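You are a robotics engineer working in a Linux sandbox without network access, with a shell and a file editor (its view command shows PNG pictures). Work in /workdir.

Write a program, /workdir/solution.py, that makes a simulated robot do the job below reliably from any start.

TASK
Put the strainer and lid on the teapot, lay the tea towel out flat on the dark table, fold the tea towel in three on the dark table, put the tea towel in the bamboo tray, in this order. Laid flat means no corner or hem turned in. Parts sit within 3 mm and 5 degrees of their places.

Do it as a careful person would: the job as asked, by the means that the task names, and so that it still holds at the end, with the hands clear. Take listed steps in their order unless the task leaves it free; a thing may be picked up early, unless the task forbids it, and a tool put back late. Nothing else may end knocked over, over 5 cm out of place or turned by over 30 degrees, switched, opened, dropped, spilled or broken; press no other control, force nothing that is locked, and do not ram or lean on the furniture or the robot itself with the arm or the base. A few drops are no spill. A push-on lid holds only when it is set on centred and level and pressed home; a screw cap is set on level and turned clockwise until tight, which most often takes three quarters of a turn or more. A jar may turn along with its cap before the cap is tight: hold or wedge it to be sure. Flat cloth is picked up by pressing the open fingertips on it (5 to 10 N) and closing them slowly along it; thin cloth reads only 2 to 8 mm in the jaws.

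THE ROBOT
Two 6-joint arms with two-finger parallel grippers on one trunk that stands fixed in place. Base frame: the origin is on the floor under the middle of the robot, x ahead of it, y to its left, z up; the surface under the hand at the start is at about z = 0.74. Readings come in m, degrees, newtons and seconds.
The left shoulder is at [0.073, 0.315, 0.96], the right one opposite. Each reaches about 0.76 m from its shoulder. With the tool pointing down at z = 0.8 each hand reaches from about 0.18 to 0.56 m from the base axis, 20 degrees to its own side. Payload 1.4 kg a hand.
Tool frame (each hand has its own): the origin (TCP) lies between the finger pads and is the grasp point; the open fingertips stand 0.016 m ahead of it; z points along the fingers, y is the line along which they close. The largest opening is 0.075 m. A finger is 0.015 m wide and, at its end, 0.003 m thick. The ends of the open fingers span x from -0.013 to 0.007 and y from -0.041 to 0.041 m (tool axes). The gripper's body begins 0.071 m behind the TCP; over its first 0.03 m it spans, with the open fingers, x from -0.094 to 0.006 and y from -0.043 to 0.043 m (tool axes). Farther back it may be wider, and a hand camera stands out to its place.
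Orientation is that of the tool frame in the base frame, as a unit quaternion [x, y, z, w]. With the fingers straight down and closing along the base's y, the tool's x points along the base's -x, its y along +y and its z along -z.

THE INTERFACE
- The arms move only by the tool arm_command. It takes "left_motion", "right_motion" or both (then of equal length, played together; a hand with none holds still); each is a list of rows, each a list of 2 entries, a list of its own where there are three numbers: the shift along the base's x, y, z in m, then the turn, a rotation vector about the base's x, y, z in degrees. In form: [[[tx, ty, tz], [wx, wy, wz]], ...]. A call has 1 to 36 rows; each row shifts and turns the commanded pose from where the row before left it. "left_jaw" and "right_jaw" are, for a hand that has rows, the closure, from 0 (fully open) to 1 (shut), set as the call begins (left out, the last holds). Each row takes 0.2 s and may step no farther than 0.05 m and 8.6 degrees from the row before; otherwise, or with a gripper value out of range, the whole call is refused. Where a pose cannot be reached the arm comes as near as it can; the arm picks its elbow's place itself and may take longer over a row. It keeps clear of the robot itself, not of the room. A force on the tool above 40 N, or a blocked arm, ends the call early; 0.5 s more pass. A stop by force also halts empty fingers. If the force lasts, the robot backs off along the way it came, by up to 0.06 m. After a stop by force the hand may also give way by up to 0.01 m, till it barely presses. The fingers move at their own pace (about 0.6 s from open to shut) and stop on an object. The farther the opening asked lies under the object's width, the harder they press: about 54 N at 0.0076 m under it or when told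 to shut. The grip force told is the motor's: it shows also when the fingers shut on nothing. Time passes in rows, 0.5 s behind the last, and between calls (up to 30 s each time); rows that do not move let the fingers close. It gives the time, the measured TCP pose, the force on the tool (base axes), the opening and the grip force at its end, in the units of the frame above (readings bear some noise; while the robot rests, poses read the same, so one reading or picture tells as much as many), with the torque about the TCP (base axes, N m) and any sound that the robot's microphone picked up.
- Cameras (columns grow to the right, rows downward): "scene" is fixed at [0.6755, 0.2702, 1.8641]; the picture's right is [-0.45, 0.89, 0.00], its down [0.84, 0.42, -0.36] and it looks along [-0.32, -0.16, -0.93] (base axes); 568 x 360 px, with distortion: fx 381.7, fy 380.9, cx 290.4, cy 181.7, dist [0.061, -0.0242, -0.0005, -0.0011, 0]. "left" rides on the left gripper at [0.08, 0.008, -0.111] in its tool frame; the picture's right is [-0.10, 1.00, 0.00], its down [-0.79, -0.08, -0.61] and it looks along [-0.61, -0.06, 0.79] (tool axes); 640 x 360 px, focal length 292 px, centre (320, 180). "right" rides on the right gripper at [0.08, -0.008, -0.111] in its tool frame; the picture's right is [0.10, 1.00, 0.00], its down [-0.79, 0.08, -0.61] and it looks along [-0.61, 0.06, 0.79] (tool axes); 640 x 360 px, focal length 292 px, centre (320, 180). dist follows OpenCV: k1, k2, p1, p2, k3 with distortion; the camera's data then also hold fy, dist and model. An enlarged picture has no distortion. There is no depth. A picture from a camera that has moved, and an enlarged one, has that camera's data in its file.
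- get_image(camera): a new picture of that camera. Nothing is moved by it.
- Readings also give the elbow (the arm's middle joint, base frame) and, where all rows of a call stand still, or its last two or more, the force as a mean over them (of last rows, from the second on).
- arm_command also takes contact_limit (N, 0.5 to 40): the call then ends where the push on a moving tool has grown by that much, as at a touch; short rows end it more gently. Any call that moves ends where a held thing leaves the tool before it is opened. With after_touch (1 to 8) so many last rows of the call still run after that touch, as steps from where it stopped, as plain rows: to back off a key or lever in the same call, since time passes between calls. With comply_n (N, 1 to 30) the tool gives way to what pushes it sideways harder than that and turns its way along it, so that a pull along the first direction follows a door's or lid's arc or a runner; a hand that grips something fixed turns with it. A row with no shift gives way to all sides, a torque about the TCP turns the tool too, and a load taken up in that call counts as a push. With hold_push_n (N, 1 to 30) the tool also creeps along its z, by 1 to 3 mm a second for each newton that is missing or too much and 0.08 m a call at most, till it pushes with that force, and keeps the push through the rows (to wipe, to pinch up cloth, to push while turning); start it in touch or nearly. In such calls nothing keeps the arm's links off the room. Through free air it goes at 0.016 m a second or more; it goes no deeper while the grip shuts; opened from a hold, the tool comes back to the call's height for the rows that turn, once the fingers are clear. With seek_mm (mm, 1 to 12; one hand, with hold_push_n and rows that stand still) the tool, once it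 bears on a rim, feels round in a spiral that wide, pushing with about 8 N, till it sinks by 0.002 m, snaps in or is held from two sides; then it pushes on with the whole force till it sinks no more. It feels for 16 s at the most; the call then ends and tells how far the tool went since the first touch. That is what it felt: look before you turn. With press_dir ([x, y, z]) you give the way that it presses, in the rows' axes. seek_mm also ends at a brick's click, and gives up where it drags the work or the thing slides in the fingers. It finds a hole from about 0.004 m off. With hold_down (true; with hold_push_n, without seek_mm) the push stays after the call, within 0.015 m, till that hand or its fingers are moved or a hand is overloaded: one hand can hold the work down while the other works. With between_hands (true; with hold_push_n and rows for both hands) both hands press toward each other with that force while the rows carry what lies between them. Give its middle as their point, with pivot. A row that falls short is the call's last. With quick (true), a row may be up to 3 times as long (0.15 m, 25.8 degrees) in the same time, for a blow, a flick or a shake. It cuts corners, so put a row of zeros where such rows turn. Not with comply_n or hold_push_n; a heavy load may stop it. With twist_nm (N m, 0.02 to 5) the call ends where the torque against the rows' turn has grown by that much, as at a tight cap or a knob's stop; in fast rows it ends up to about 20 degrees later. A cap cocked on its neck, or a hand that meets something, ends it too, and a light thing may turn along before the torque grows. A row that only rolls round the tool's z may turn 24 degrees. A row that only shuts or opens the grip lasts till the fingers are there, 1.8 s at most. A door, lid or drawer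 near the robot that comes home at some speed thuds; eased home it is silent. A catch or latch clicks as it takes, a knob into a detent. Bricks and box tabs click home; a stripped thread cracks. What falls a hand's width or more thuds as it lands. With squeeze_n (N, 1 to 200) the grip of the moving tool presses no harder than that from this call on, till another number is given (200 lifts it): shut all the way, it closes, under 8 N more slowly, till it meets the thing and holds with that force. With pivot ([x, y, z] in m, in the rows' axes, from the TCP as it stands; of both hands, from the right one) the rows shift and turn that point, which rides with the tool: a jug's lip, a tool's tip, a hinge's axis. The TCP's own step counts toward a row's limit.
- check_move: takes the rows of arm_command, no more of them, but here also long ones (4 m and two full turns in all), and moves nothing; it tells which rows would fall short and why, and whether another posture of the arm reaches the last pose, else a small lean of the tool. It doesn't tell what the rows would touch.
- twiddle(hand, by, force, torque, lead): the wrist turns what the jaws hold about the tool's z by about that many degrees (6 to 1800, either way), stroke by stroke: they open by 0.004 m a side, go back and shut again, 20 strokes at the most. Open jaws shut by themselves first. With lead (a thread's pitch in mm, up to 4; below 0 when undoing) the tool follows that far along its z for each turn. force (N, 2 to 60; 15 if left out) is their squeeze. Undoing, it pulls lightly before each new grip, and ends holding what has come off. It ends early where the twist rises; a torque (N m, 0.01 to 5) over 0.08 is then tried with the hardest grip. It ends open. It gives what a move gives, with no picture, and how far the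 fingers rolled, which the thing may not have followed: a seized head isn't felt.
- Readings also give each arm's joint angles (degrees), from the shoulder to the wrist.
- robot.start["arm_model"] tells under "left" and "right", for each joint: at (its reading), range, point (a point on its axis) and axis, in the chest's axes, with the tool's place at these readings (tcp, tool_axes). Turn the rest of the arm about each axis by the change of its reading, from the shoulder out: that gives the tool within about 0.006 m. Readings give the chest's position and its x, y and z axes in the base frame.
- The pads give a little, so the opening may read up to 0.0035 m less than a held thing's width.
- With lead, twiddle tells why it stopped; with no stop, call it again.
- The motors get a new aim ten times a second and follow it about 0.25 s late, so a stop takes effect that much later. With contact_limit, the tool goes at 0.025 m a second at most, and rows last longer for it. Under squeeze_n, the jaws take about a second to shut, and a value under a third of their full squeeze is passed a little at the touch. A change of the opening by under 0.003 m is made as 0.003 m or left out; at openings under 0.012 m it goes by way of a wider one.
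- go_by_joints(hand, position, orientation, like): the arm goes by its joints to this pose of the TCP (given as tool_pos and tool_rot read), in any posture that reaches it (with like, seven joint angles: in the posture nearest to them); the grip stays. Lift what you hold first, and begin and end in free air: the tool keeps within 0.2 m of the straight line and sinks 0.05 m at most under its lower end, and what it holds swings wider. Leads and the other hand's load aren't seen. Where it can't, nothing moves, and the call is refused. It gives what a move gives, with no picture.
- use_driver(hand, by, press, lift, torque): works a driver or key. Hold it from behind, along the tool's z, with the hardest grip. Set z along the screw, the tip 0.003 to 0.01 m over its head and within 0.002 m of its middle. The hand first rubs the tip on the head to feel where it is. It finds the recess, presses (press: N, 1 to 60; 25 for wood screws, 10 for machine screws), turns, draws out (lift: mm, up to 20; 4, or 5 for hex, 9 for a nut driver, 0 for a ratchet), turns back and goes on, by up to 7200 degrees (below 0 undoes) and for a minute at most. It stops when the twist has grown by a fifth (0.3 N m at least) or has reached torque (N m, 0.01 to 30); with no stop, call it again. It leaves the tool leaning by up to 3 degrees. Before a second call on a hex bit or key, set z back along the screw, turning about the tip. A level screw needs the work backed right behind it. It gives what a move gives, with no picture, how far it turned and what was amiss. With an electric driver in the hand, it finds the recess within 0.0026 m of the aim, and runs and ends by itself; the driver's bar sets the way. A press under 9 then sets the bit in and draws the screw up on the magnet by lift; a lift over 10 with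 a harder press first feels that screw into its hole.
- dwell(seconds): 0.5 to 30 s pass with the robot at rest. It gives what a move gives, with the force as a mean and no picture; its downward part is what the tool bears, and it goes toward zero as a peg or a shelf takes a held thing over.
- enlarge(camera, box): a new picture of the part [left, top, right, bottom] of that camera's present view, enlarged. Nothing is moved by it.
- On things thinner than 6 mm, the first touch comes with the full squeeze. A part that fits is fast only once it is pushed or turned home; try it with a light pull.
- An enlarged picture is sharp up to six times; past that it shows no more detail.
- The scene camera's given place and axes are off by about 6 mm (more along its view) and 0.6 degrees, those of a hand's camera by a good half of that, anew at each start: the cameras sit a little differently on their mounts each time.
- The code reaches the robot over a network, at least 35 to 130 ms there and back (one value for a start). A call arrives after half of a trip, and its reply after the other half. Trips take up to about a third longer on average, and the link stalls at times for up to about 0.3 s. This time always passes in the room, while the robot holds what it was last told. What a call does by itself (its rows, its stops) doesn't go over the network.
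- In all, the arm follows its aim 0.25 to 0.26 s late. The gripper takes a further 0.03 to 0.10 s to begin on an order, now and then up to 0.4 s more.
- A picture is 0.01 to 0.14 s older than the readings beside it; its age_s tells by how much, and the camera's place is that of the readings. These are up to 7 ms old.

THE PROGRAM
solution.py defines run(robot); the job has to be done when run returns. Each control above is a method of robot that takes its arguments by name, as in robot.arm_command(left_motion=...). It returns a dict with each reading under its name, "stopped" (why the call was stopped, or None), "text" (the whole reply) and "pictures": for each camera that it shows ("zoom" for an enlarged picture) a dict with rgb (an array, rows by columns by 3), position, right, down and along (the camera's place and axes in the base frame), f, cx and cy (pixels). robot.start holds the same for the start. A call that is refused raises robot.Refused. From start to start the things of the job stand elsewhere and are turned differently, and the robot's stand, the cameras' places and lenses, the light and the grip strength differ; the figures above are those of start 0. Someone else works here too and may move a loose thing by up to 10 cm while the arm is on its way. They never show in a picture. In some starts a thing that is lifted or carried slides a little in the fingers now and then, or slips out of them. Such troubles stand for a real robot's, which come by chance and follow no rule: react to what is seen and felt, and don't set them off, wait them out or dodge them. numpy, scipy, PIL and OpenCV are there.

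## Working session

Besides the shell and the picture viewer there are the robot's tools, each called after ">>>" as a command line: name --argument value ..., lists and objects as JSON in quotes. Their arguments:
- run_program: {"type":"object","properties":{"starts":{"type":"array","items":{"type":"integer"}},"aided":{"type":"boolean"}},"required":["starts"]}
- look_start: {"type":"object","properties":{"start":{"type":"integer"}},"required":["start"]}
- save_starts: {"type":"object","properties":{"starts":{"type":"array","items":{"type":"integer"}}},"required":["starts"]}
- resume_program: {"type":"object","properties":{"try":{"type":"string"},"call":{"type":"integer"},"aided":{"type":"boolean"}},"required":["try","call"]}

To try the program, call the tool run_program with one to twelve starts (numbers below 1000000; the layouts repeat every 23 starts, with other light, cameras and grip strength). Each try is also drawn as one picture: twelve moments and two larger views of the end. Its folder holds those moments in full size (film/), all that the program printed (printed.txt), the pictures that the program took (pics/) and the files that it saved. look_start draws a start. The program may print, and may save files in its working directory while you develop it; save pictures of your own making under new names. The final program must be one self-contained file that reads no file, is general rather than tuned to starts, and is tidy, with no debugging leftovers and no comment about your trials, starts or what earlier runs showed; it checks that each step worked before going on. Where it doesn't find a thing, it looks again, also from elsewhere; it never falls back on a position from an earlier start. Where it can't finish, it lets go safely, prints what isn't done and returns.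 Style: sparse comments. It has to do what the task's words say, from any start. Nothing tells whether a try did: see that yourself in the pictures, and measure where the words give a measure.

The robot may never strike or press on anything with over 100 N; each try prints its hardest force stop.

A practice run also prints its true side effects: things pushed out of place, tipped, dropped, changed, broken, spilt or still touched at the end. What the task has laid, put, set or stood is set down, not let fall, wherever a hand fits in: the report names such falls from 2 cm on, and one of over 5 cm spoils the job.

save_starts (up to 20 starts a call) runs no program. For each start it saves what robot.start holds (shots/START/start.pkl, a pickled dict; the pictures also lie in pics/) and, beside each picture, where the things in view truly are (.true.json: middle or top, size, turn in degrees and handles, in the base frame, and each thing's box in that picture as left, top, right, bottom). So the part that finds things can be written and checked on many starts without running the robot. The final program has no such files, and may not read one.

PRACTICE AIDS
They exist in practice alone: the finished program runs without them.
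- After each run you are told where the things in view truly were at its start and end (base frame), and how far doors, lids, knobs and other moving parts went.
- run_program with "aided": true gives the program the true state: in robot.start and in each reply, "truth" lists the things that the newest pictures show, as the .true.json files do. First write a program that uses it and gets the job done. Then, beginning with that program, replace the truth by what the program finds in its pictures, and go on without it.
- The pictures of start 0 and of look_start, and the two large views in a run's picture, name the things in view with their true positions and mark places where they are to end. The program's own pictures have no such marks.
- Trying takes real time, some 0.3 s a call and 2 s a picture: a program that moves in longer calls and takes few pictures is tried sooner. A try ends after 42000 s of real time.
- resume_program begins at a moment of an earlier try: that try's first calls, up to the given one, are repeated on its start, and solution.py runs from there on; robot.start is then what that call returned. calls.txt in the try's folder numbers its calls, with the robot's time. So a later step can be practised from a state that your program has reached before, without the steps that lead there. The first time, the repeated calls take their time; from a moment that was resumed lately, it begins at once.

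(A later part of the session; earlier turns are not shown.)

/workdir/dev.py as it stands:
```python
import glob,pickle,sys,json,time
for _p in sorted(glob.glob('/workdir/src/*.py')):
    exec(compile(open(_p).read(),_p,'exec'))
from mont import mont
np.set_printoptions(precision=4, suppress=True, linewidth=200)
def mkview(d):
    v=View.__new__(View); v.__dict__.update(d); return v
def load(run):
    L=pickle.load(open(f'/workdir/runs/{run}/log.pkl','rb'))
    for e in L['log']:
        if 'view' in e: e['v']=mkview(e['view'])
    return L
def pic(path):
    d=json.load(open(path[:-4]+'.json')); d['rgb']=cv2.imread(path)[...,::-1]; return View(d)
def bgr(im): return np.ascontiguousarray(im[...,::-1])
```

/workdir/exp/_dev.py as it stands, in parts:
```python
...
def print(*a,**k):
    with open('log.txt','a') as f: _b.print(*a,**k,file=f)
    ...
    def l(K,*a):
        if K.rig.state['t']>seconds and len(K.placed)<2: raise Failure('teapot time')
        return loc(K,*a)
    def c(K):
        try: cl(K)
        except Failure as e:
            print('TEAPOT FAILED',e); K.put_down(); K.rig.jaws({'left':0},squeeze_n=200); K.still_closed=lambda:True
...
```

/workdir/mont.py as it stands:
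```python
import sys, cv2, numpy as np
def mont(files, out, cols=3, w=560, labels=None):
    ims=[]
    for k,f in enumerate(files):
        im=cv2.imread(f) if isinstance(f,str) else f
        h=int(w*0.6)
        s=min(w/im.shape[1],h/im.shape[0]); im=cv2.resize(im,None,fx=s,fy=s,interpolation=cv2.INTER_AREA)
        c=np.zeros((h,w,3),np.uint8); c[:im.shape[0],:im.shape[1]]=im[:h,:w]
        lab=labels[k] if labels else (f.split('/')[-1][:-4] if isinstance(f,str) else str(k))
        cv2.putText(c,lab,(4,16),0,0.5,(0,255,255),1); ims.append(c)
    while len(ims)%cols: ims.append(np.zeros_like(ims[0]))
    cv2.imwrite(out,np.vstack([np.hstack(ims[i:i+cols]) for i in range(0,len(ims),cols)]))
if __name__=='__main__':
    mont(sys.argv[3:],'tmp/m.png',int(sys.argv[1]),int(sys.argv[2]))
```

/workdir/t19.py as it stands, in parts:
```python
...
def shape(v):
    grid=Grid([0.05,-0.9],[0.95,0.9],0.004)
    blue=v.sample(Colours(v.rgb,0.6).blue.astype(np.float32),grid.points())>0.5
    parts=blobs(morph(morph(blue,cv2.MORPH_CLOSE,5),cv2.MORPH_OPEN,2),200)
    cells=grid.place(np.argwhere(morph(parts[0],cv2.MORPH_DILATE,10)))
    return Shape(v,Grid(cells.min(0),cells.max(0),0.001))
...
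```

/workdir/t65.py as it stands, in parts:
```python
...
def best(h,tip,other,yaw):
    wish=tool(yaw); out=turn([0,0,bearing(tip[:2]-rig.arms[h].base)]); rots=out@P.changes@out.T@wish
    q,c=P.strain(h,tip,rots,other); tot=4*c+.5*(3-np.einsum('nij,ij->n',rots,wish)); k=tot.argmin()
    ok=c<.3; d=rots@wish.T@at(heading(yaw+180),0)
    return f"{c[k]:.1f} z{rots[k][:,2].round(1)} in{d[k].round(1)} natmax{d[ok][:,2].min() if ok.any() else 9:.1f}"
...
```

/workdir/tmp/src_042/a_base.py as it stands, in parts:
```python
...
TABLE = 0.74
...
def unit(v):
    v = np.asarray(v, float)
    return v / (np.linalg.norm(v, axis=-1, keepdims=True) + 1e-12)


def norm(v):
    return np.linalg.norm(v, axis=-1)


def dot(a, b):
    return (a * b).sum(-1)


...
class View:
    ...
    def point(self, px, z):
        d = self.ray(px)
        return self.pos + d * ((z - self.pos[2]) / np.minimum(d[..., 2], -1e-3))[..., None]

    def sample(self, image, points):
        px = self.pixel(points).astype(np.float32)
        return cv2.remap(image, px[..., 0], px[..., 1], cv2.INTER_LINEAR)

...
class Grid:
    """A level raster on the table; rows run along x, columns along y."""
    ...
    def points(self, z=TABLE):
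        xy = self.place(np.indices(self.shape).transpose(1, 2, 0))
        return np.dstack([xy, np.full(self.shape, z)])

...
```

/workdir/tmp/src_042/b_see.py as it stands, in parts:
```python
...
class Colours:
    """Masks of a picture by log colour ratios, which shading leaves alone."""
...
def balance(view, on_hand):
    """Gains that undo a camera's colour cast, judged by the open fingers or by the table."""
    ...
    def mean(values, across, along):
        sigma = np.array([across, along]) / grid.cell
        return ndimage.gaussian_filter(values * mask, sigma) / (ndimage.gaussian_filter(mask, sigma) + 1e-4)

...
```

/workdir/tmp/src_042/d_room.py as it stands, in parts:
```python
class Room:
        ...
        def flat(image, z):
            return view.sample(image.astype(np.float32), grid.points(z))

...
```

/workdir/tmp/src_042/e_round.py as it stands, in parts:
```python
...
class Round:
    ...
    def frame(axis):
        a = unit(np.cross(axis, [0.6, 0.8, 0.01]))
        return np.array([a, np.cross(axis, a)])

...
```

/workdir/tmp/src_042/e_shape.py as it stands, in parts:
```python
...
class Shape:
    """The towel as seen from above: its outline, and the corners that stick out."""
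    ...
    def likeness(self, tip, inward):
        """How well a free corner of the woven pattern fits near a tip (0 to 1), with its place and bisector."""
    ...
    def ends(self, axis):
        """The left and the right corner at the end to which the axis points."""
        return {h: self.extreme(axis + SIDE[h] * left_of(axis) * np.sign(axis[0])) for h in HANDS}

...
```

View /workdir/tmp/m1.png

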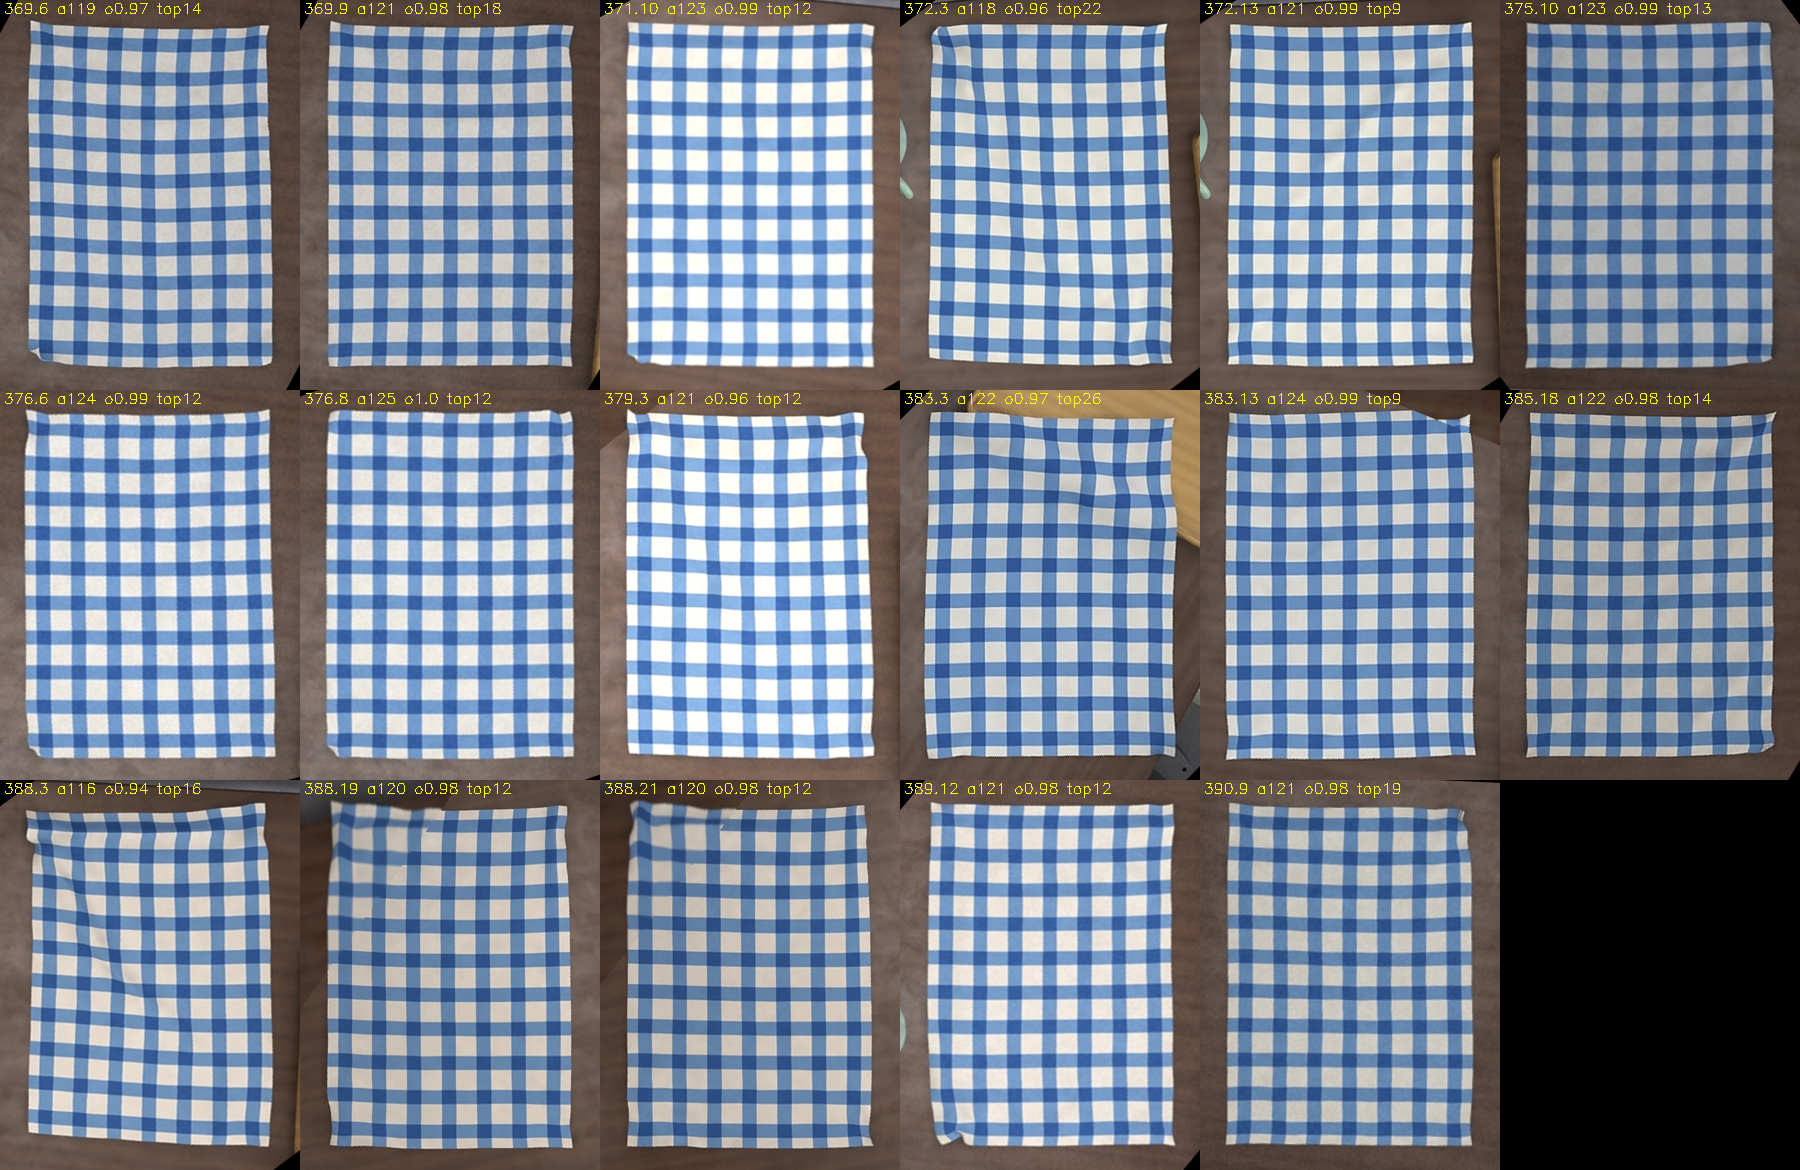

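View /workdir/tmp/m.png

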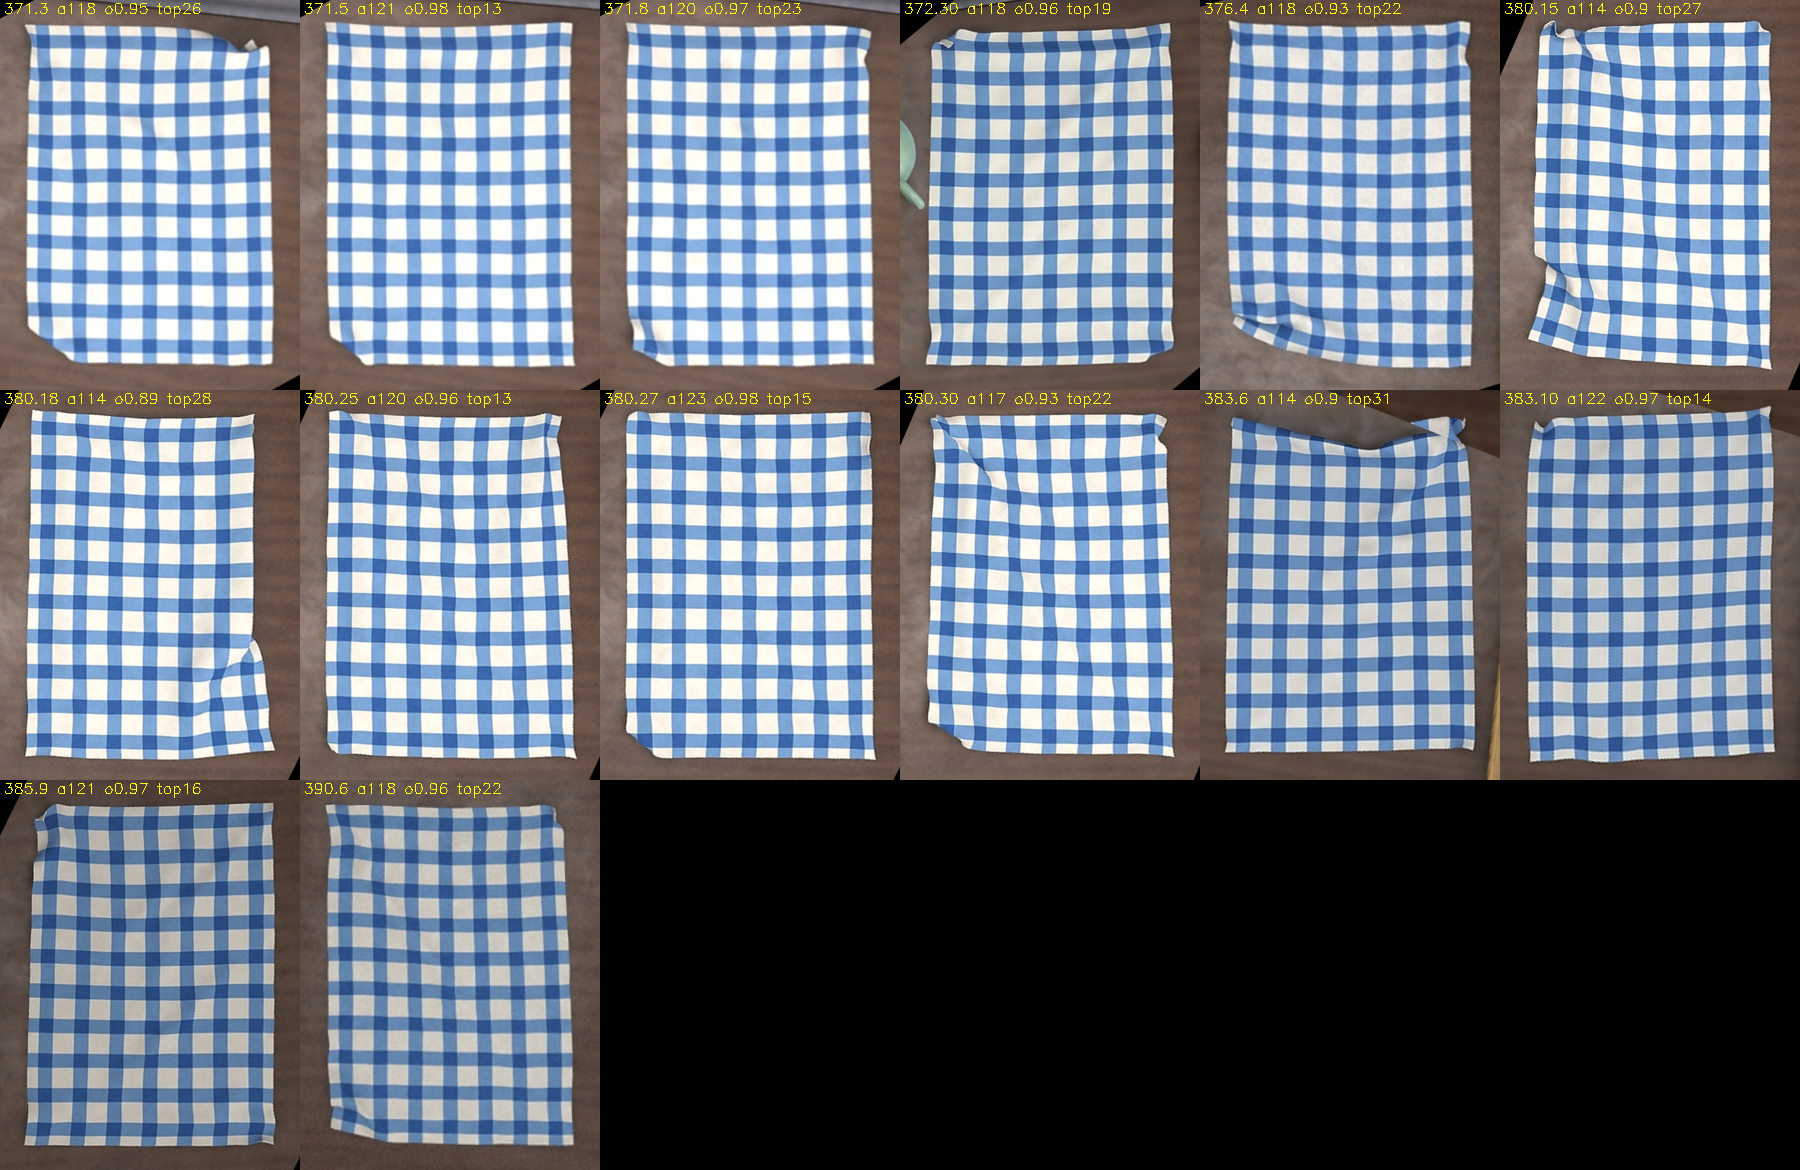

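```bash
cd /workdir && cat > t104.py <<'EOF'
# true corner shortfall (mm, against the true 413x291 rectangle) and height, beside what the picture tells
from dev import *
import glob,os
def shortfall(C):
    C=np.array(C); best=None
    for sx,sy in((.413,.291),(.291,.413)):
      for fl in(1,-1):
        M=np.array([[-1,-1],[1,-1],[1,1],[-1,1]])*[sx/2,fl*sy/2]
        f=optimize.least_squares(lambda v:((M@np.array([[np.cos(v[2]),np.sin(v[2])],[-np.sin(v[2]),np.cos(v[2])]])+v[:2])-C[:,:2]).ravel(),np.r_[C[:,:2].mean(0),np.angle(complex(*(C[0,:2]-C[:,:2].mean(0)))/complex(*M[0]))],loss='soft_l1',f_scale=.003)
        if best is None or f.cost<best.cost: best=f
    r=best.fun.reshape(4,2); return dot(r,unit(C[:,:2]-C[:,:2].mean(0)))
if __name__=='__main__':
 for run in sorted(sum((glob.glob(f'runs/{r}_start*') for r in sys.argv[1].split(',')),[])):
    L=[e for e in load(run[5:])['log'] if e['tag']=='look']
    info={int(l.split()[1]):l for l in open(run+'/log.txt') if l.startswith('LOOK') and l.split()[1].isdigit()}
    for i,e in enumerate(L):
        if i not in info or float(info[i].split('area=')[1][:5])<.1155 or not e['truth']: continue
        v=e['v']; c=v.point(np.array(v.rgb.shape[1::-1])/2,TABLE)[:2]; s=Shape(v,Grid(c-.35,c+.35,.001)); C=np.array(e['truth']['own_corners']); sh=shortfall(C); out=[]
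        for p,_ in s.frame():
            k=norm(C[:,:2]-p).argmin(); like=max([s.likeness(c.tip,c.inward)[0] for c in s.corners if norm(c.tip-p)<.035],default=0)
            out.append(f"c{k} {sh[k]*1000:3.0f}/{(C[k,2]-.74)*1000:2.0f} seen {norm(s.outline-p).min()*1000:2.0f} {like:.2f}")
        print(run[5:8],run[-3:],f"{i:2}",'F' if s.flat() else '-',e['truth']['lies_open'],' | '.join(out))
EOF
python3 t104.py 043
```

```text
043 369  6 F 0.97 c0   1/ 8 seen  5 0.97 | c1   7/ 5 seen  9 0.97 | c3  21/14 seen 19 0.81 | c2   1/ 1 seen  8 0.96
043 369  9 F 0.98 c0  -2/ 6 seen  5 0.98 | c1   5/18 seen  6 0.98 | c3   1/10 seen  5 0.95 | c2  -2/ 3 seen  5 0.98
043 371  3 - 0.95 c0   0/ 6 seen  3 0.94 | c1  28/ 1 seen 29 0.81 | c3  63/ 1 seen 38 0.00 | c2   0/ 4 seen  7 0.94
043 371  5 - 0.98 c0  -4/ 1 seen  3 0.96 | c1   3/ 9 seen  4 0.97 | c3  51/ 1 seen 35 0.00 | c2  -2/ 7 seen  4 0.96
043 371  8 - 0.97 c0  -1/ 1 seen  3 0.96 | c1  14/23 seen 13 0.94 | c3  25/ 1 seen 22 0.81 | c2  -0/ 8 seen  6 0.96
043 371 10 F 0.99 c0  -2/ 1 seen  4 0.97 | c1   5/12 seen  6 0.96 | c3  19/ 1 seen 15 0.83 | c2  -1/ 5 seen  3 0.96
043 372  3 F 0.96 c0  13/22 seen 13 0.82 | c1   7/ 7 seen  7 0.97 | c3   4/ 1 seen 11 0.96 | c2   4/16 seen  4 0.97
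043 372 13 F 0.99 c3   1/ 4 seen  7 0.99 | c2  -1/ 1 seen  4 0.98 | c0  -2/ 1 seen  5 0.97 | c1   0/ 1 seen  7 0.96
043 372 30 - 0.96 c3  39/19 seen 26 0.64 | c2  -1/ 1 seen  5 0.96 | c0  -1/ 3 seen  4 0.98 | c1  28/ 1 seen 21 0.70
043 375 10 F 0.99 c1   0/ 5 seen  3 0.98 | c0   1/12 seen  8 0.95 | c2  -4/ 4 seen  2 0.98 | c3   6/ 1 seen 12 0.92
043 376  4 - 0.93 c0   1/ 4 seen  5 0.94 | c1   4/ 5 seen  8 0.94 | c3  43/ 7 seen 48 0.00 | c2   1/ 9 seen  8 0.96
043 376  6 F 0.99 c0  -1/11 seen  3 0.96 | c1   2/ 4 seen  9 0.98 | c3  10/12 seen 17 0.84 | c2  -2/ 8 seen  6 0.96
043 376  8 F 1.0 c0   1/ 1 seen  9 0.95 | c1   4/ 5 seen  7 0.94 | c3  10/12 seen 15 0.82 | c2  -0/ 9 seen  6 0.95
043 379  3 F 0.96 c0   4/10 seen  3 0.92 | c1   6/ 4 seen 15 0.95 | c3   7/ 6 seen 10 0.95 | c2   1/ 6 seen  6 0.96
043 380 25 F 0.96 c0  -0/11 seen  7 0.96 | c1  15/11 seen 18 0.87 | c3  10/11 seen 15 0.90 | c2  -1/ 7 seen  2 0.98
043 380 27 - 0.98 c0   0/14 seen  9 0.91 | c1   7/15 seen  9 0.97 | c3  42/ 1 seen 27 0.82 | c2  -1/ 4 seen  1 0.98
043 380 30 - 0.93 c0  10/22 seen  9 0.72 | c1  16/14 seen 12 0.91 | c3  59/ 1 seen 39 0.00 | c2   7/ 8 seen  2 0.98
043 383  3 F 0.97 c3   1/ 7 seen 11 0.99 | c2   6/10 seen 13 0.96 | c0  -0/ 1 seen  7 0.98 | c1   6/14 seen  3 0.97
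043 383 10 - 0.97 c1  14/13 seen 23 0.80 | c0  -0/ 7 seen  5 0.93 | c2  -1/ 6 seen  8 0.98 | c3   6/ 1 seen 14 0.98
043 383 13 F 0.99 c1   1/ 1 seen  8 0.97 | c0  -0/ 8 seen 10 0.87 | c2  -4/ 4 seen  4 0.98 | c3  -0/ 1 seen  6 0.98
043 385  9 - 0.97 c1  29/12 seen 23 0.82 | c0  -1/ 1 seen  4 0.98 | c2  -3/ 2 seen  3 0.98 | c3   7/16 seen  5 0.95
043 385 18 F 0.98 c3   2/ 6 seen  6 0.99 | c2  -3/ 8 seen  1 0.93 | c0  -2/ 6 seen  3 0.98 | c1  15/14 seen 14 0.87
043 388  3 F 0.94 c0   5/ 1 seen  9 0.94 | c1   0/ 5 seen 11 0.97 | c3  16/ 5 seen 17 0.97 | c2  -1/ 1 seen  7 0.97
043 388 19 F 0.98 c0   0/ 5 seen  5 0.95 | c1   4/ 1 seen 11 0.95 | c3   1/ 4 seen  8 0.95 | c2  -3/ 3 seen  3 0.97
043 388 21 F 0.98 c0   0/ 1 seen  7 0.85 | c1   5/ 1 seen 13 0.95 | c3  -0/ 8 seen  4 0.99 | c2  -3/ 2 seen  4 0.97
043 389 12 F 0.98 c2  -2/ 3 seen  7 0.96 | c3   3/ 8 seen  4 0.97 | c1   7/ 5 seen 18 0.92 | c0  -1/ 5 seen  3 0.97
043 390  6 - 0.96 c2  -1/ 8 seen  3 0.94 | c3  20/22 seen 23 0.79 | c1  22/11 seen 24 0.96 | c0  -3/ 1 seen  3 0.97
043 390  9 F 0.98 c2  -1/ 1 seen  5 0.97 | c3  11/19 seen 17 0.84 | c1  -0/ 2 seen  3 0.98 | c0  -3/ 1 seen  4 0.98
```

```bash
cd /workdir; cat sheet.py | head -30; W=180 C=11 R=7 python3 sheet.py 043 380 385
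```

```text
# python3 sheet.py RUNNO starts... : ortho views (robot at bottom, +y left) with picks; env W (px), C (columns), R (a:b looks)
from dev import *
import os
def ortho(e,cell):
    mid=(e['room']['ends'].mean() if 'room' in e else 0)
    G=Grid((0.17,mid-.55),(0.8,mid+.33),cell); im=bgr(e['v'].sample(e['v'].rgb,G.points(0.743))).copy()
    ix=lambda p:tuple(int(round(a)) for a in G.index(p)[::-1])
    for h,c in e.get('pick',{}).items(): cv2.circle(im,ix(c[0]+c[1]*0.015),int(0.016/cell),(0,0,255) if h=='right' else (0,255,0),2)
    return np.ascontiguousarray(im[::-1,::-1])
def crop(e,W):
    t=e.get('truth'); v=e['v']; c=v.point(np.array(v.rgb.shape[1::-1])/2,TABLE)[:2]
    G=Grid(c-[.26,.29],c+[.26,.29],.58/W); im=bgr(v.sample(v.rgb,G.points(0.743))).copy(); ix=lambda p:tuple(int(round(a)) for a in G.index(p)[::-1])
    for h,k in e.get('pick',{}).items(): cv2.circle(im,ix(k[0]+k[1]*0.015),int(0.018/G.cell),(0,0,255) if h=='right' else (0,255,0),2)
    return cv2.resize(np.ascontiguousarray(im[::-1,::-1]),(W,int(W*.9)))
if __name__=='__main__':
    run=sys.argv[1]; rows=[]; W=int(os.environ.get('W',170)); C=int(os.environ.get('C',11)); R=slice(*[int(x) if x else None for x in os.environ.get('R',':').split(':')])
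    for s in sys.argv[2:]:
        ims=[]
        for i,e in list(enumerate(e for e in load(f'{run}_start{s}')['log'] if e['tag']=='look'))[R]:
            im=crop(e,W); t=e.get('truth'); did=''.join({'lay_flat':'A','lay_end':'S','lay_peaks':'D','turn_over':'T','scoop':'','stow':'w'}.get(w,w[0]) for w in e.get('did','').split()).replace('lt','t').replace('lD','D')
            cv2.putText(im,f"{s}.{i} {t['lies_open'] if t else ''} {did}",(3,12),0,0.42,(0,255,255),1); ims.append(im)
        for i in range(0,len(ims),C): rows.append(np.hstack((ims[i:i+C]+[0*ims[0]]*C)[:C]))
    cv2.imwrite('tmp/m.png',np.vstack(rows))
```

```bash
cd /workdir && W=165 C=12 python3 sheet.py 043 380 385 375 389 && ls -la tmp/m.png
```

```text
-rw-r--r-- 1 agent agent 3069152 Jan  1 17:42 tmp/m.png
```

View /workdir/tmp/m.png

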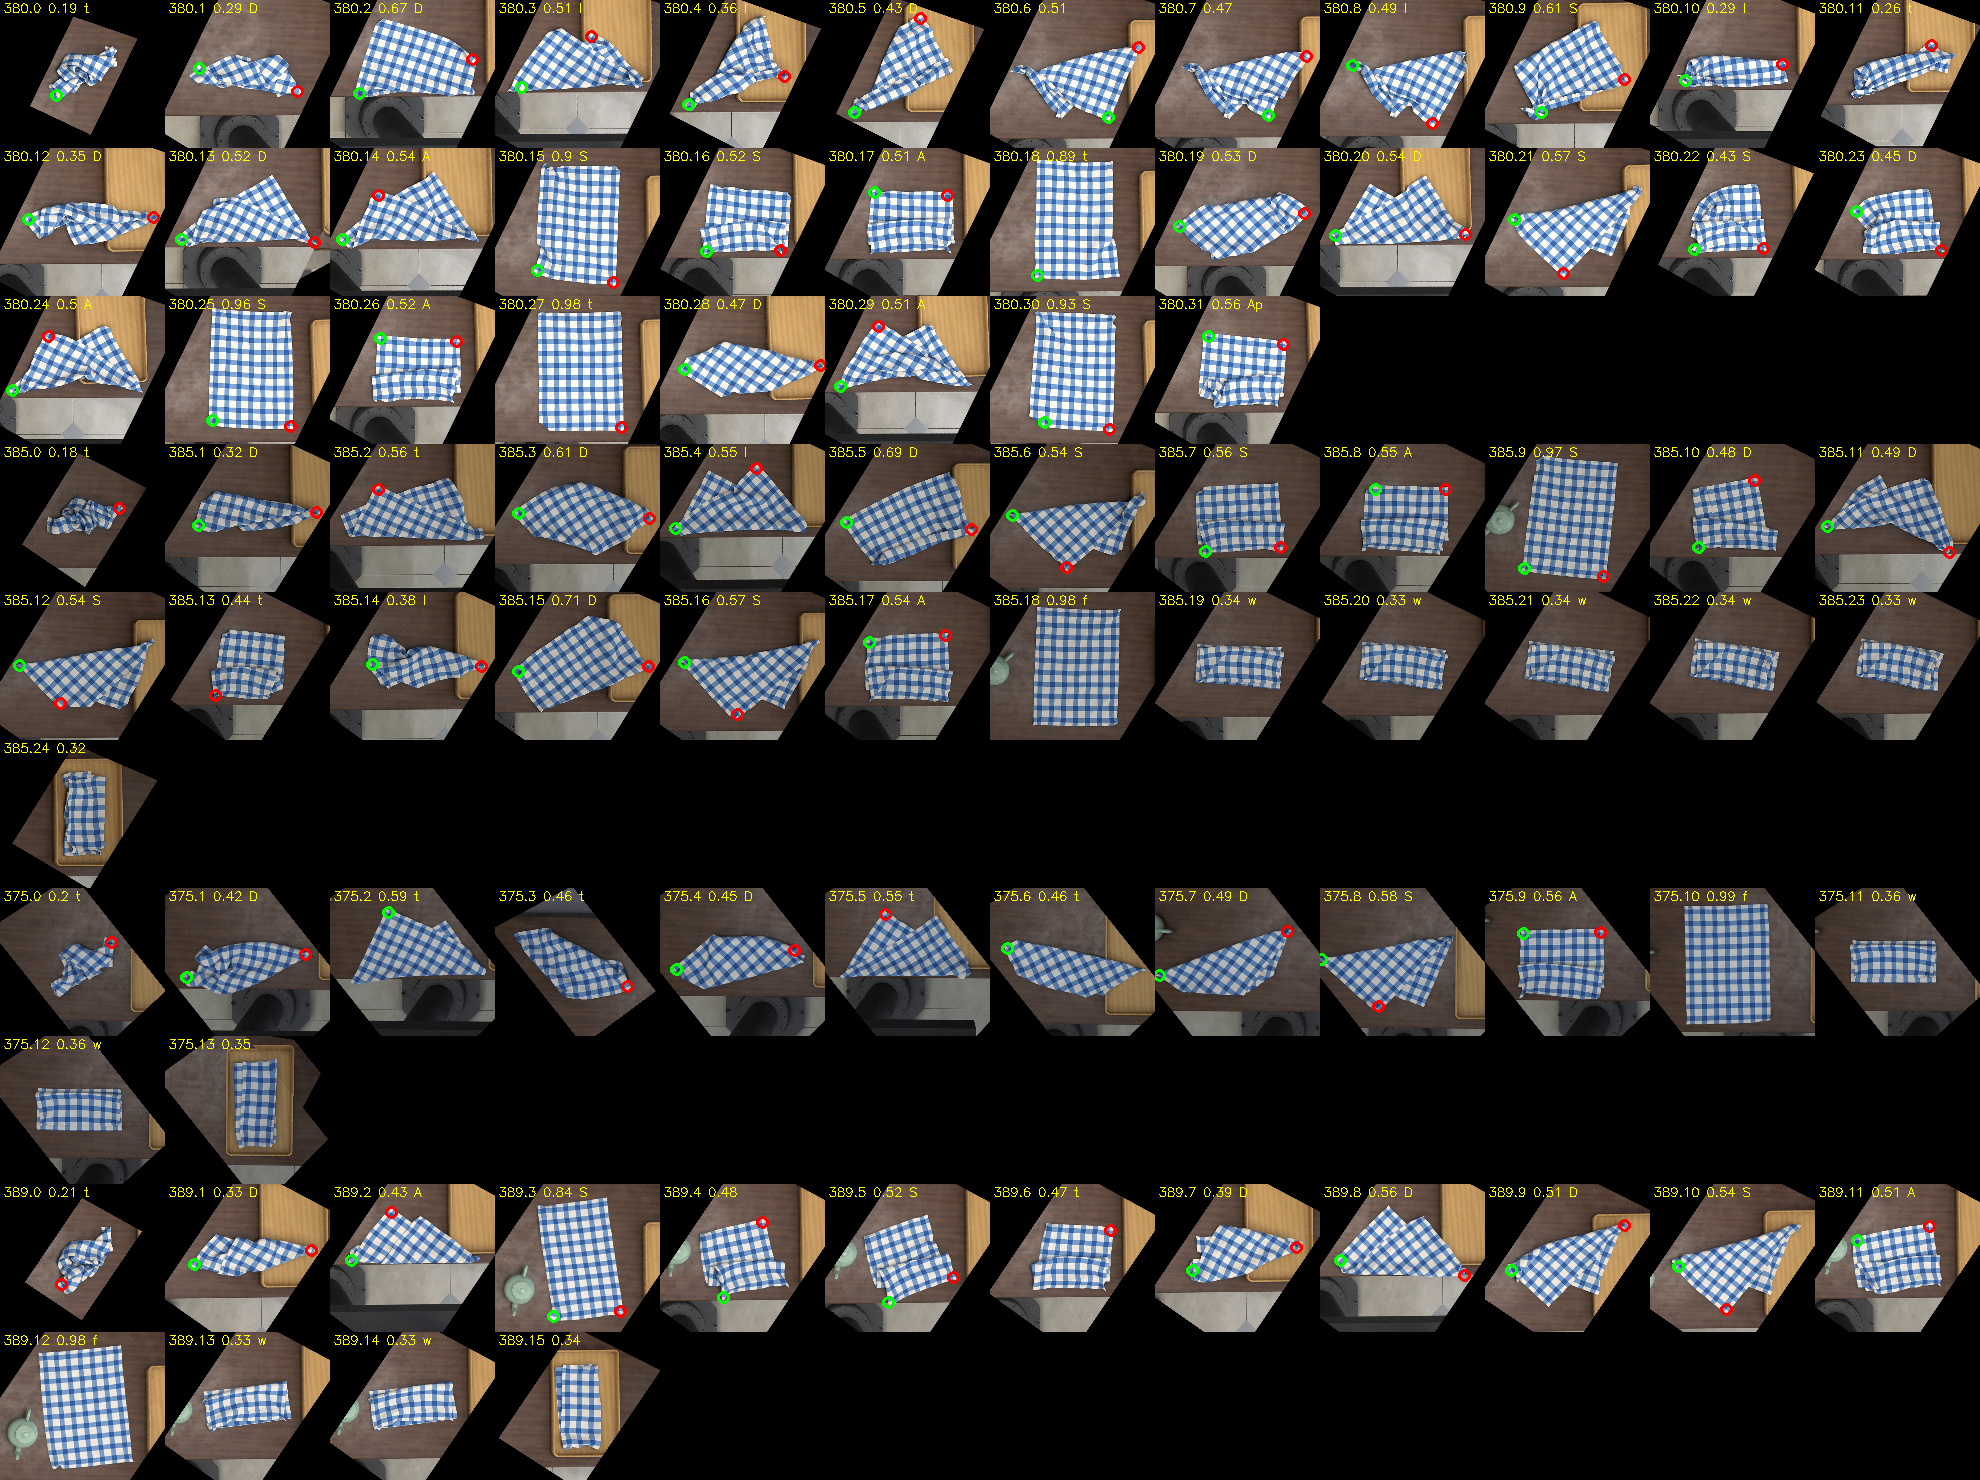

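```bash
cd /workdir && cat t57.py; python3 t57.py 043 380.16 385.7 385.10 389.4 389.6 383.11 390.7 375.2 375.5 385.2 2>&1 | cut -c1-260
```

```text
# scores of the options: python3 t57.py RUN start.look ...
from dev import *
for a in sys.argv[2:]:
    s,i=a.split('.'); L=load(f'{sys.argv[1]}_start{s}'); start=dict(L['start']); start['pictures']={}
    class R: pass
    r=R(); r.start=start; rig=Rig(r); e=[e for e in L['log'] if e['tag']=='look'][int(i)]
    room=Room(); room.__dict__.update(e['room']); T=Towel(rig,room,Planner(rig,room)); v=e['v']
    c=v.point(np.array(v.rgb.shape[1::-1])/2,TABLE)[:2]; sh=Shape(v,Grid(c-.33,c+.33,.001))
    print(a,'near',round(room.near,3),'pot',room.pot.round(2),'tray',room.tray[0].round(2),room.tray[1].round(2),list(room.parts))
    for w,p in sorted(T.options(sh),key=lambda o:-o[0])[:5]:
        print('   %.2f'%w,[(h[0],c.tip.round(2),round(float(c.trust),2),c.flat,round(float(T.access(h,c.tip+.015*c.inward)),1)) for h,c in p.items()],'grip %.1f'%T.planner.grips({h:T.ways(p,h)[0] for h in p})[1])
380.16 near 0.286 pot [0.49 0.39] tray [ 0.52 -0.33] [1.   0.02] []
   0.36 [('l', array([0.3, 0.1]), 0.53, False, 0.0), ('r', array([0.55, 0.08]), 0.92, True, 2.1)] grip 5.9
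   0.36 [('l', array([0.55, 0.08]), 0.92, True, 0.2), ('r', array([0.3, 0.1]), 0.53, False, 0.1)] grip 55.5
   0.22 [('l', array([0.3, 0.1]), 0.53, False, 0.0), ('r', array([ 0.3 , -0.18]), 0.52, False, 0.0)] grip 0.1
   0.06 [('l', array([0.55, 0.08]), 0.92, True, 0.2)] grip 0.3
   0.06 [('r', array([0.55, 0.08]), 0.92, True, 2.1)] grip 0.4
385.7 near 0.278 pot [0.53 0.23] tray [ 0.5  -0.46] [1.   0.01] []
   0.80 [('l', array([0.29, 0.1 ]), 0.46, False, 0.0), ('r', array([ 0.3 , -0.18]), 0.81, True, 0.0)] grip 0.1
   0.26 [('l', array([0.32, 0.11]), 0.46, False, 0.0), ('r', array([ 0.3 , -0.18]), 0.81, True, 0.0)] grip 0.1
   0.21 [('l', array([0.52, 0.09]), 0.1, False, 0.1), ('r', array([ 0.54, -0.17]), 1.0, True, 0.1)] grip 0.2
   0.08 [('l', array([0.5 , 0.12]), 0.1, False, 0.1), ('r', array([ 0.54, -0.17]), 1.0, True, 0.1)] grip 0.6
   0.06 [('l', array([ 0.54, -0.17]), 1.0, True, 5.5)] grip 5.9
385.10 near 0.276 pot [0.53 0.23] tray [ 0.5  -0.45] [1. 0.] []
   0.80 [('l', array([ 0.3 , -0.19]), 1.0, True, 0.3), ('r', array([ 0.55, -0.12]), 1.0, True, 0.2)] grip 201.1
   0.80 [('l', array([ 0.55, -0.12]), 1.0, True, 4.0), ('r', array([ 0.3 , -0.19]), 1.0, True, 0.0)] grip 5.7
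   0.50 [('l', array([0.3, 0.1]), 0.67, False, 0.0), ('r', array([ 0.55, -0.12]), 1.0, True, 0.2)] grip 1.0
   0.29 [('l', array([0.3, 0.1]), 0.67, False, 0.0), ('r', array([ 0.3 , -0.19]), 1.0, True, 0.0)] grip 0.1
   0.13 [('l', array([0.41, 0.11]), 0.54, False, 0.0), ('r', array([ 0.3 , -0.19]), 1.0, True, 0.0)] grip 0.2
389.4 near 0.296 pot [0.47 0.1 ] tray [ 0.52 -0.46] [1.   0.02] []
   1.39 [('l', array([ 0.58, -0.23]), 1.0, True, 12.4), ('r', array([ 0.34, -0.31]), 0.65, False, 0.0)] grip 122.7
   0.18 [('l', array([ 0.29, -0.07]), 0.75, False, 1.2), ('r', array([ 0.58, -0.23]), 1.0, True, 0.2)] grip 0.9
   0.14 [('l', array([ 0.29, -0.09]), 0.6, False, 1.0), ('r', array([ 0.58, -0.23]), 1.0, True, 0.2)] grip 0.7
   0.06 [('l', array([ 0.34, -0.31]), 0.65, False, 6.2)] grip 18.1
   0.06 [('r', array([ 0.34, -0.31]), 0.65, False, 0.0)] grip 0.0
389.6 near 0.294 pot [0.47 0.1 ] tray [ 0.52 -0.46] [1.   0.01] []
   0.15 [('l', array([ 0.32, -0.03]), 0.35, False, 0.1), ('r', array([ 0.32, -0.29]), 0.54, False, 0.0)] grip 0.4
   0.09 [('l', array([ 0.54, -0.32]), 1.0, True, 17.6)] grip 183.8
   0.09 [('r', array([ 0.54, -0.32]), 1.0, True, 0.1)] grip 0.1
   0.07 [('l', array([ 0.32, -0.03]), 0.35, False, 0.1)] grip 0.0
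   0.07 [('r', array([ 0.32, -0.03]), 0.35, False, 0.0)] grip 0.2
383.11 near 0.228 pot [0.6  0.07] tray [ 0.45 -0.52] [ 1. -0.] []
   1.04 [('l', array([0.28, 0.14]), 0.49, False, 0.0), ('r', array([ 0.26, -0.15]), 1.0, True, 0.0)] grip 0.1
   0.12 [('l', array([0.48, 0.07]), 0.48, False, 0.1), ('r', array([ 0.26, -0.15]), 1.0, True, 0.0)] grip 0.7
   0.09 [('l', array([ 0.51, -0.  ]), 0.38, False, 0.4), ('r', array([ 0.26, -0.15]), 1.0, True, 0.0)] grip 4.1
   0.06 [('l', array([ 0.5 , -0.17]), 1.0, True, 3.6)] grip 0.7
   0.06 [('r', array([ 0.5 , -0.17]), 1.0, True, 0.1)] grip 0.1
390.7 near 0.296 pot [0.58 0.3 ] tray [ 0.51 -0.41] [ 1.   -0.01] []
   1.60 [('l', array([0.3 , 0.14]), 1.0, True, 0.5), ('r', array([ 0.32, -0.14]), 0.84, True, 0.0)] grip 0.1
   0.21 [('l', array([0.52, 0.19]), 1.0, True, 0.1), ('r', array([ 0.55, -0.08]), 0.1, False, 0.2)] grip 0.7
   0.08 [('l', array([0.52, 0.19]), 1.0, True, 0.1), ('r', array([ 0.32, -0.14]), 0.84, True, 0.0)] grip 0.2
   0.08 [('l', array([0.52, 0.19]), 1.0, True, 0.1), ('r', array([ 0.53, -0.1 ]), 0.1, False, 0.1)] grip 0.4
   0.07 [('l', array([0.3 , 0.14]), 1.0, True, 0.5), ('r', array([ 0.43, -0.14]), 0.29, False, 0.0)] grip 0.2
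375.2 near 0.422 pot [0.6  0.31] tray [ 0.52 -0.41] [ 1.   -0.01] []
   1.52 [('l', array([0.3, 0.2]), 0.95, False, 150.5), ('r', array([0.55, 0.06]), 1.0, True, 1.9)] grip 1.2
   1.07 [('l', array([0.3, 0.2]), 0.95, False, 150.5), ('r', array([ 0.34, -0.29]), 0.95, False, 83.1)] grip 0.3
   0.48 [('l', array([0.28, 0.19]), 0.3, False, 171.2), ('r', array([0.55, 0.06]), 1.0, True, 1.9)] grip 1.1
   0.33 [('l', array([0.55, 0.06]), 1.0, True, 0.2), ('r', array([ 0.34, -0.29]), 0.95, False, 83.1)] grip 0.4
   0.27 [('l', array([0.3, 0.2]), 0.95, False, 150.5), ('r', array([ 0.32, -0.28]), 0.3, False, 90.6)] grip 1.4
375.5 near 0.332 pot [0.6  0.31] tray [ 0.52 -0.42] [ 1.   -0.01] []
   1.52 [('l', array([ 0.52, -0.31]), 1.0, True, 16.4), ('r', array([ 0.3 , -0.43]), 0.95, False, 17.6)] grip 200.5
   0.48 [('l', array([ 0.52, -0.31]), 1.0, True, 16.4), ('r', array([ 0.31, -0.43]), 0.3, False, 9.9)] grip 207.0
   0.35 [('l', array([0.3 , 0.04]), 0.95, False, 16.9), ('r', array([ 0.3 , -0.43]), 0.95, False, 17.6)] grip 0.9
   0.33 [('l', array([0.3 , 0.04]), 0.95, False, 16.9), ('r', array([ 0.52, -0.31]), 1.0, True, 0.9)] grip 34.2
   0.24 [('l', array([0.29, 0.02]), 0.64, False, 18.8), ('r', array([ 0.3 , -0.43]), 0.95, False, 17.6)] grip 0.9
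385.2 near 0.276 pot [0.53 0.23] tray [ 0.5  -0.46] [1.   0.02] []
   1.13 [('l', array([0.38, 0.05]), 1.0, True, 0.0), ('r', array([ 0.3 , -0.45]), 0.95, False, 1.3)] grip 29.6
   0.99 [('l', array([0.38, 0.05]), 1.0, True, 0.0), ('r', array([ 0.34, -0.44]), 0.83, True, 0.6)] grip 20.7
   0.32 [('l', array([ 0.49, -0.08]), 0.97, True, 0.7), ('r', array([ 0.3 , -0.45]), 0.95, False, 1.3)] grip 30.1
   0.28 [('l', array([ 0.49, -0.08]), 0.97, True, 0.7), ('r', array([ 0.34, -0.44]), 0.83, True, 0.6)] grip 21.1
   0.16 [('l', array([ 0.51, -0.33]), 0.85, True, 17.5), ('r', array([ 0.3 , -0.45]), 0.95, False, 1.3)] grip 221.7
```

```bash
cd /workdir && cat > t105.py <<'EOF'
# drift of table edge, tray and pot estimates over the looks
from dev import *
import glob
for run in sorted(sum((glob.glob(f'runs/{r}_start*') for r in sys.argv[1:]),[])):
    L=[e for e in load(run[5:])['log'] if e['tag']=='look']; R=[e['room'] for e in L]
    near=np.array([r['near'] for r in R]); far=np.array([r['far'] for r in R]); ends=np.array([r['ends'] for r in R]); tray=np.array([r['tray'][0] for r in R]); pot=np.array([r['pot'] for r in R])
    jt=[(i,((tray[i]-tray[i-1])*1000).round().astype(int).tolist()) for i in range(1,len(R)) if norm(tray[i]-tray[i-1])>.006]; jp=[(i,((pot[i]-pot[i-1])*1000).round().astype(int).tolist()) for i in range(1,len(R)) if norm(pot[i]-pot[i-1])>.006]
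    print(run[-3:],'near %.3f [%.3f %.3f]'%(near[0],near.min(),near.max()),'far %.3f [%.3f %.3f]'%(far[0],far.min(),far.max()),'ends',ends[0].round(2),np.ptp(ends,axis=0).round(2),'tray',jt[:7],'pot',jp[:5])
EOF
python3 t105.py 043 | cut -c1-330
```

```text
369 near 0.246 [0.246 0.248] far 0.842 [0.842 0.844] ends [-0.73  0.56] [0. 0.] tray [] pot []
371 near 0.202 [0.202 0.202] far 0.798 [0.798 0.798] ends [-0.76  0.53] [0. 0.] tray [] pot []
372 near 0.188 [0.188 0.188] far 0.778 [0.778 0.778] ends [-0.64  0.64] [0. 0.] tray [] pot []
375 near 0.302 [0.302 0.422] far 0.902 [0.902 0.997] ends [-0.29  0.59] [0.24 0.  ] tray [] pot []
376 near 0.288 [0.288 0.290] far 0.888 [0.888 0.890] ends [-0.66  0.64] [0. 0.] tray [] pot []
379 near 0.224 [0.222 0.224] far 0.824 [0.822 0.824] ends [-0.59  0.51] [0. 0.] tray [] pot []
380 near 0.286 [0.286 0.288] far 0.886 [0.886 0.888] ends [-0.63  0.63] [0. 0.] tray [(7, [8, 0]), (8, [-1, 6]), (21, [6, -2])] pot []
383 near 0.228 [0.228 0.230] far 0.828 [0.828 0.830] ends [-0.81  0.49] [0. 0.] tray [] pot []
385 near 0.276 [0.276 0.280] far 0.876 [0.876 0.876] ends [-0.74  0.52] [0. 0.] tray [] pot []
388 near 0.182 [0.182 0.182] far 0.778 [0.778 0.778] ends [-0.8   0.49] [0. 0.] tray [(7, [3, 46]), (8, [-4, 39]), (9, [-1, 39]), (10, [-3, 32])] pot [(23, [-15, -36])]
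389 near 0.296 [0.294 0.302] far 0.896 [0.894 0.896] ends [-0.75  0.54] [0. 0.] tray [] pot []
390 near 0.296 [0.296 0.296] far 0.871 [0.871 0.871] ends [-0.69  0.59] [0. 0.] tray [] pot []
```

```bash
cd /workdir && sed -n 1,45p src/b_see.py; cat dev.py | head -30; ls runs/043_start375/pics | head -8
```

```text
def blur(image, sigma):
    return cv2.GaussianBlur(np.asarray(image, np.float32), (0, 0), sigma)


def disc(radius):
    return cv2.getStructuringElement(cv2.MORPH_ELLIPSE, (2 * radius + 1,) * 2)


def morph(mask, operation, radius):
    return cv2.morphologyEx(mask.astype(np.uint8), operation, disc(radius)) > 0


def blobs(mask, least=1):
    """The connected parts of a mask, largest first."""
    _, labels, stats, _ = cv2.connectedComponentsWithStats(mask.astype(np.uint8))
    order = 1 + np.argsort(-stats[1:, cv2.CC_STAT_AREA])
    return [labels == k for k in order[:12] if stats[k, cv2.CC_STAT_AREA] >= least]


class Colours:
    """Masks of a picture by log colour ratios, which shading leaves alone."""

    def __init__(self, rgb, sigma=1.0):
        r, self.light, b = np.log(blur(rgb, sigma) + 1).transpose(2, 0, 1)
        self.warm, self.leafy = r - b, self.light - (r + b) / 2
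        lit = self.light > 3.2
        self.blue = lit & (self.warm < -0.27) & (self.leafy > -0.07) & (self.light > 3.7)
        self.green = lit & (self.leafy > 0.075) & (abs(self.warm) < 0.2)
        self.bamboo = lit & (self.warm > 0.5) & (self.leafy > 0.06)
        self.wood = lit & (self.warm > 0.13) & (self.leafy < 0.03)


FINGERS = np.s_[205:235, np.r_[212:228, 412:428]]


def balance(view, on_hand):
    """Gains that undo a camera's colour cast, judged by the open fingers or by the table."""
    colours = Colours(view.rgb, 0.7)
    if on_hand:
        warm, leafy = 0.044 - np.median(colours.warm[FINGERS]), -0.011 - np.median(colours.leafy[FINGERS])
    else:
        table = Grid([0.3, -0.6], [0.75, 0.6], 0.004).points()
        warm, leafy = 0.339 - np.median(view.sample(colours.warm, table)), -0.033 - np.median(view.sample(colours.leafy, table))
import glob,pickle,sys,json,time
for _p in sorted(glob.glob('/workdir/src/*.py')):
    exec(compile(open(_p).read(),_p,'exec'))
from mont import mont
np.set_printoptions(precision=4, suppress=True, linewidth=200)
def mkview(d):
    v=View.__new__(View); v.__dict__.update(d); return v
def load(run):
    L=pickle.load(open(f'/workdir/runs/{run}/log.pkl','rb'))
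    for e in L['log']:
        if 'view' in e: e['v']=mkview(e['view'])
    return L
def pic(path):
    d=json.load(open(path[:-4]+'.json')); d['rgb']=cv2.imread(path)[...,::-1]; return View(d)
def bgr(im): return np.ascontiguousarray(im[...,::-1])
000_left.json
000_left.png
000_right.json
000_right.png
000_scene.json
000_scene.png
002_scene.json
002_scene.png
```

```bash
cd /workdir && cat > t106.py <<'EOF'
from dev import *
import glob
ims=[]
for run in sys.argv[1:]:
    v0=pic(f'runs/{run}/pics/000_scene.png'); g=balance(v0,False); v=pic(f'runs/{run}/pics/002_scene.png'); v.rgb=np.clip(v.rgb*g+.5,0,255).astype(np.uint8); c=Colours(v.rgb)
    P=Grid([.35,-.6],[.75,.6],.01).points(); print(run,g,'light',np.percentile(v.sample(c.light,P),[5,25,50]),'warm',np.percentile(v.sample(c.warm,P),[5,25,50]))
    m=np.dstack([c.light>3.2,c.warm>.13,c.leafy<.03]).astype(np.uint8)*255
    ims.append(np.hstack([bgr(np.clip(v.rgb*2.,0,255).astype(np.uint8)),m]))
cv2.imwrite('tmp/m.png',np.vstack(ims))
EOF
python3 t106.py 043_start375 043_start383; sed -n 46,52p src/b_see.py
```

```text
043_start375 [0.9568 1.     1.0654] light [0.     3.9045 4.0704] warm [-0.1127  0.1863  0.3372]
043_start383 [0.9127 1.     1.0586] light [3.9921 4.1334 4.322 ] warm [-0.0641  0.2063  0.3293]
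    return np.exp([warm / 2 - leafy, 0, -warm / 2 - leafy])


def grain(view, grid):
    """The table's grain from above, at even contrast, and its mask."""
    colours = Colours(view.rgb, 1.5)
    points = grid.points()
```

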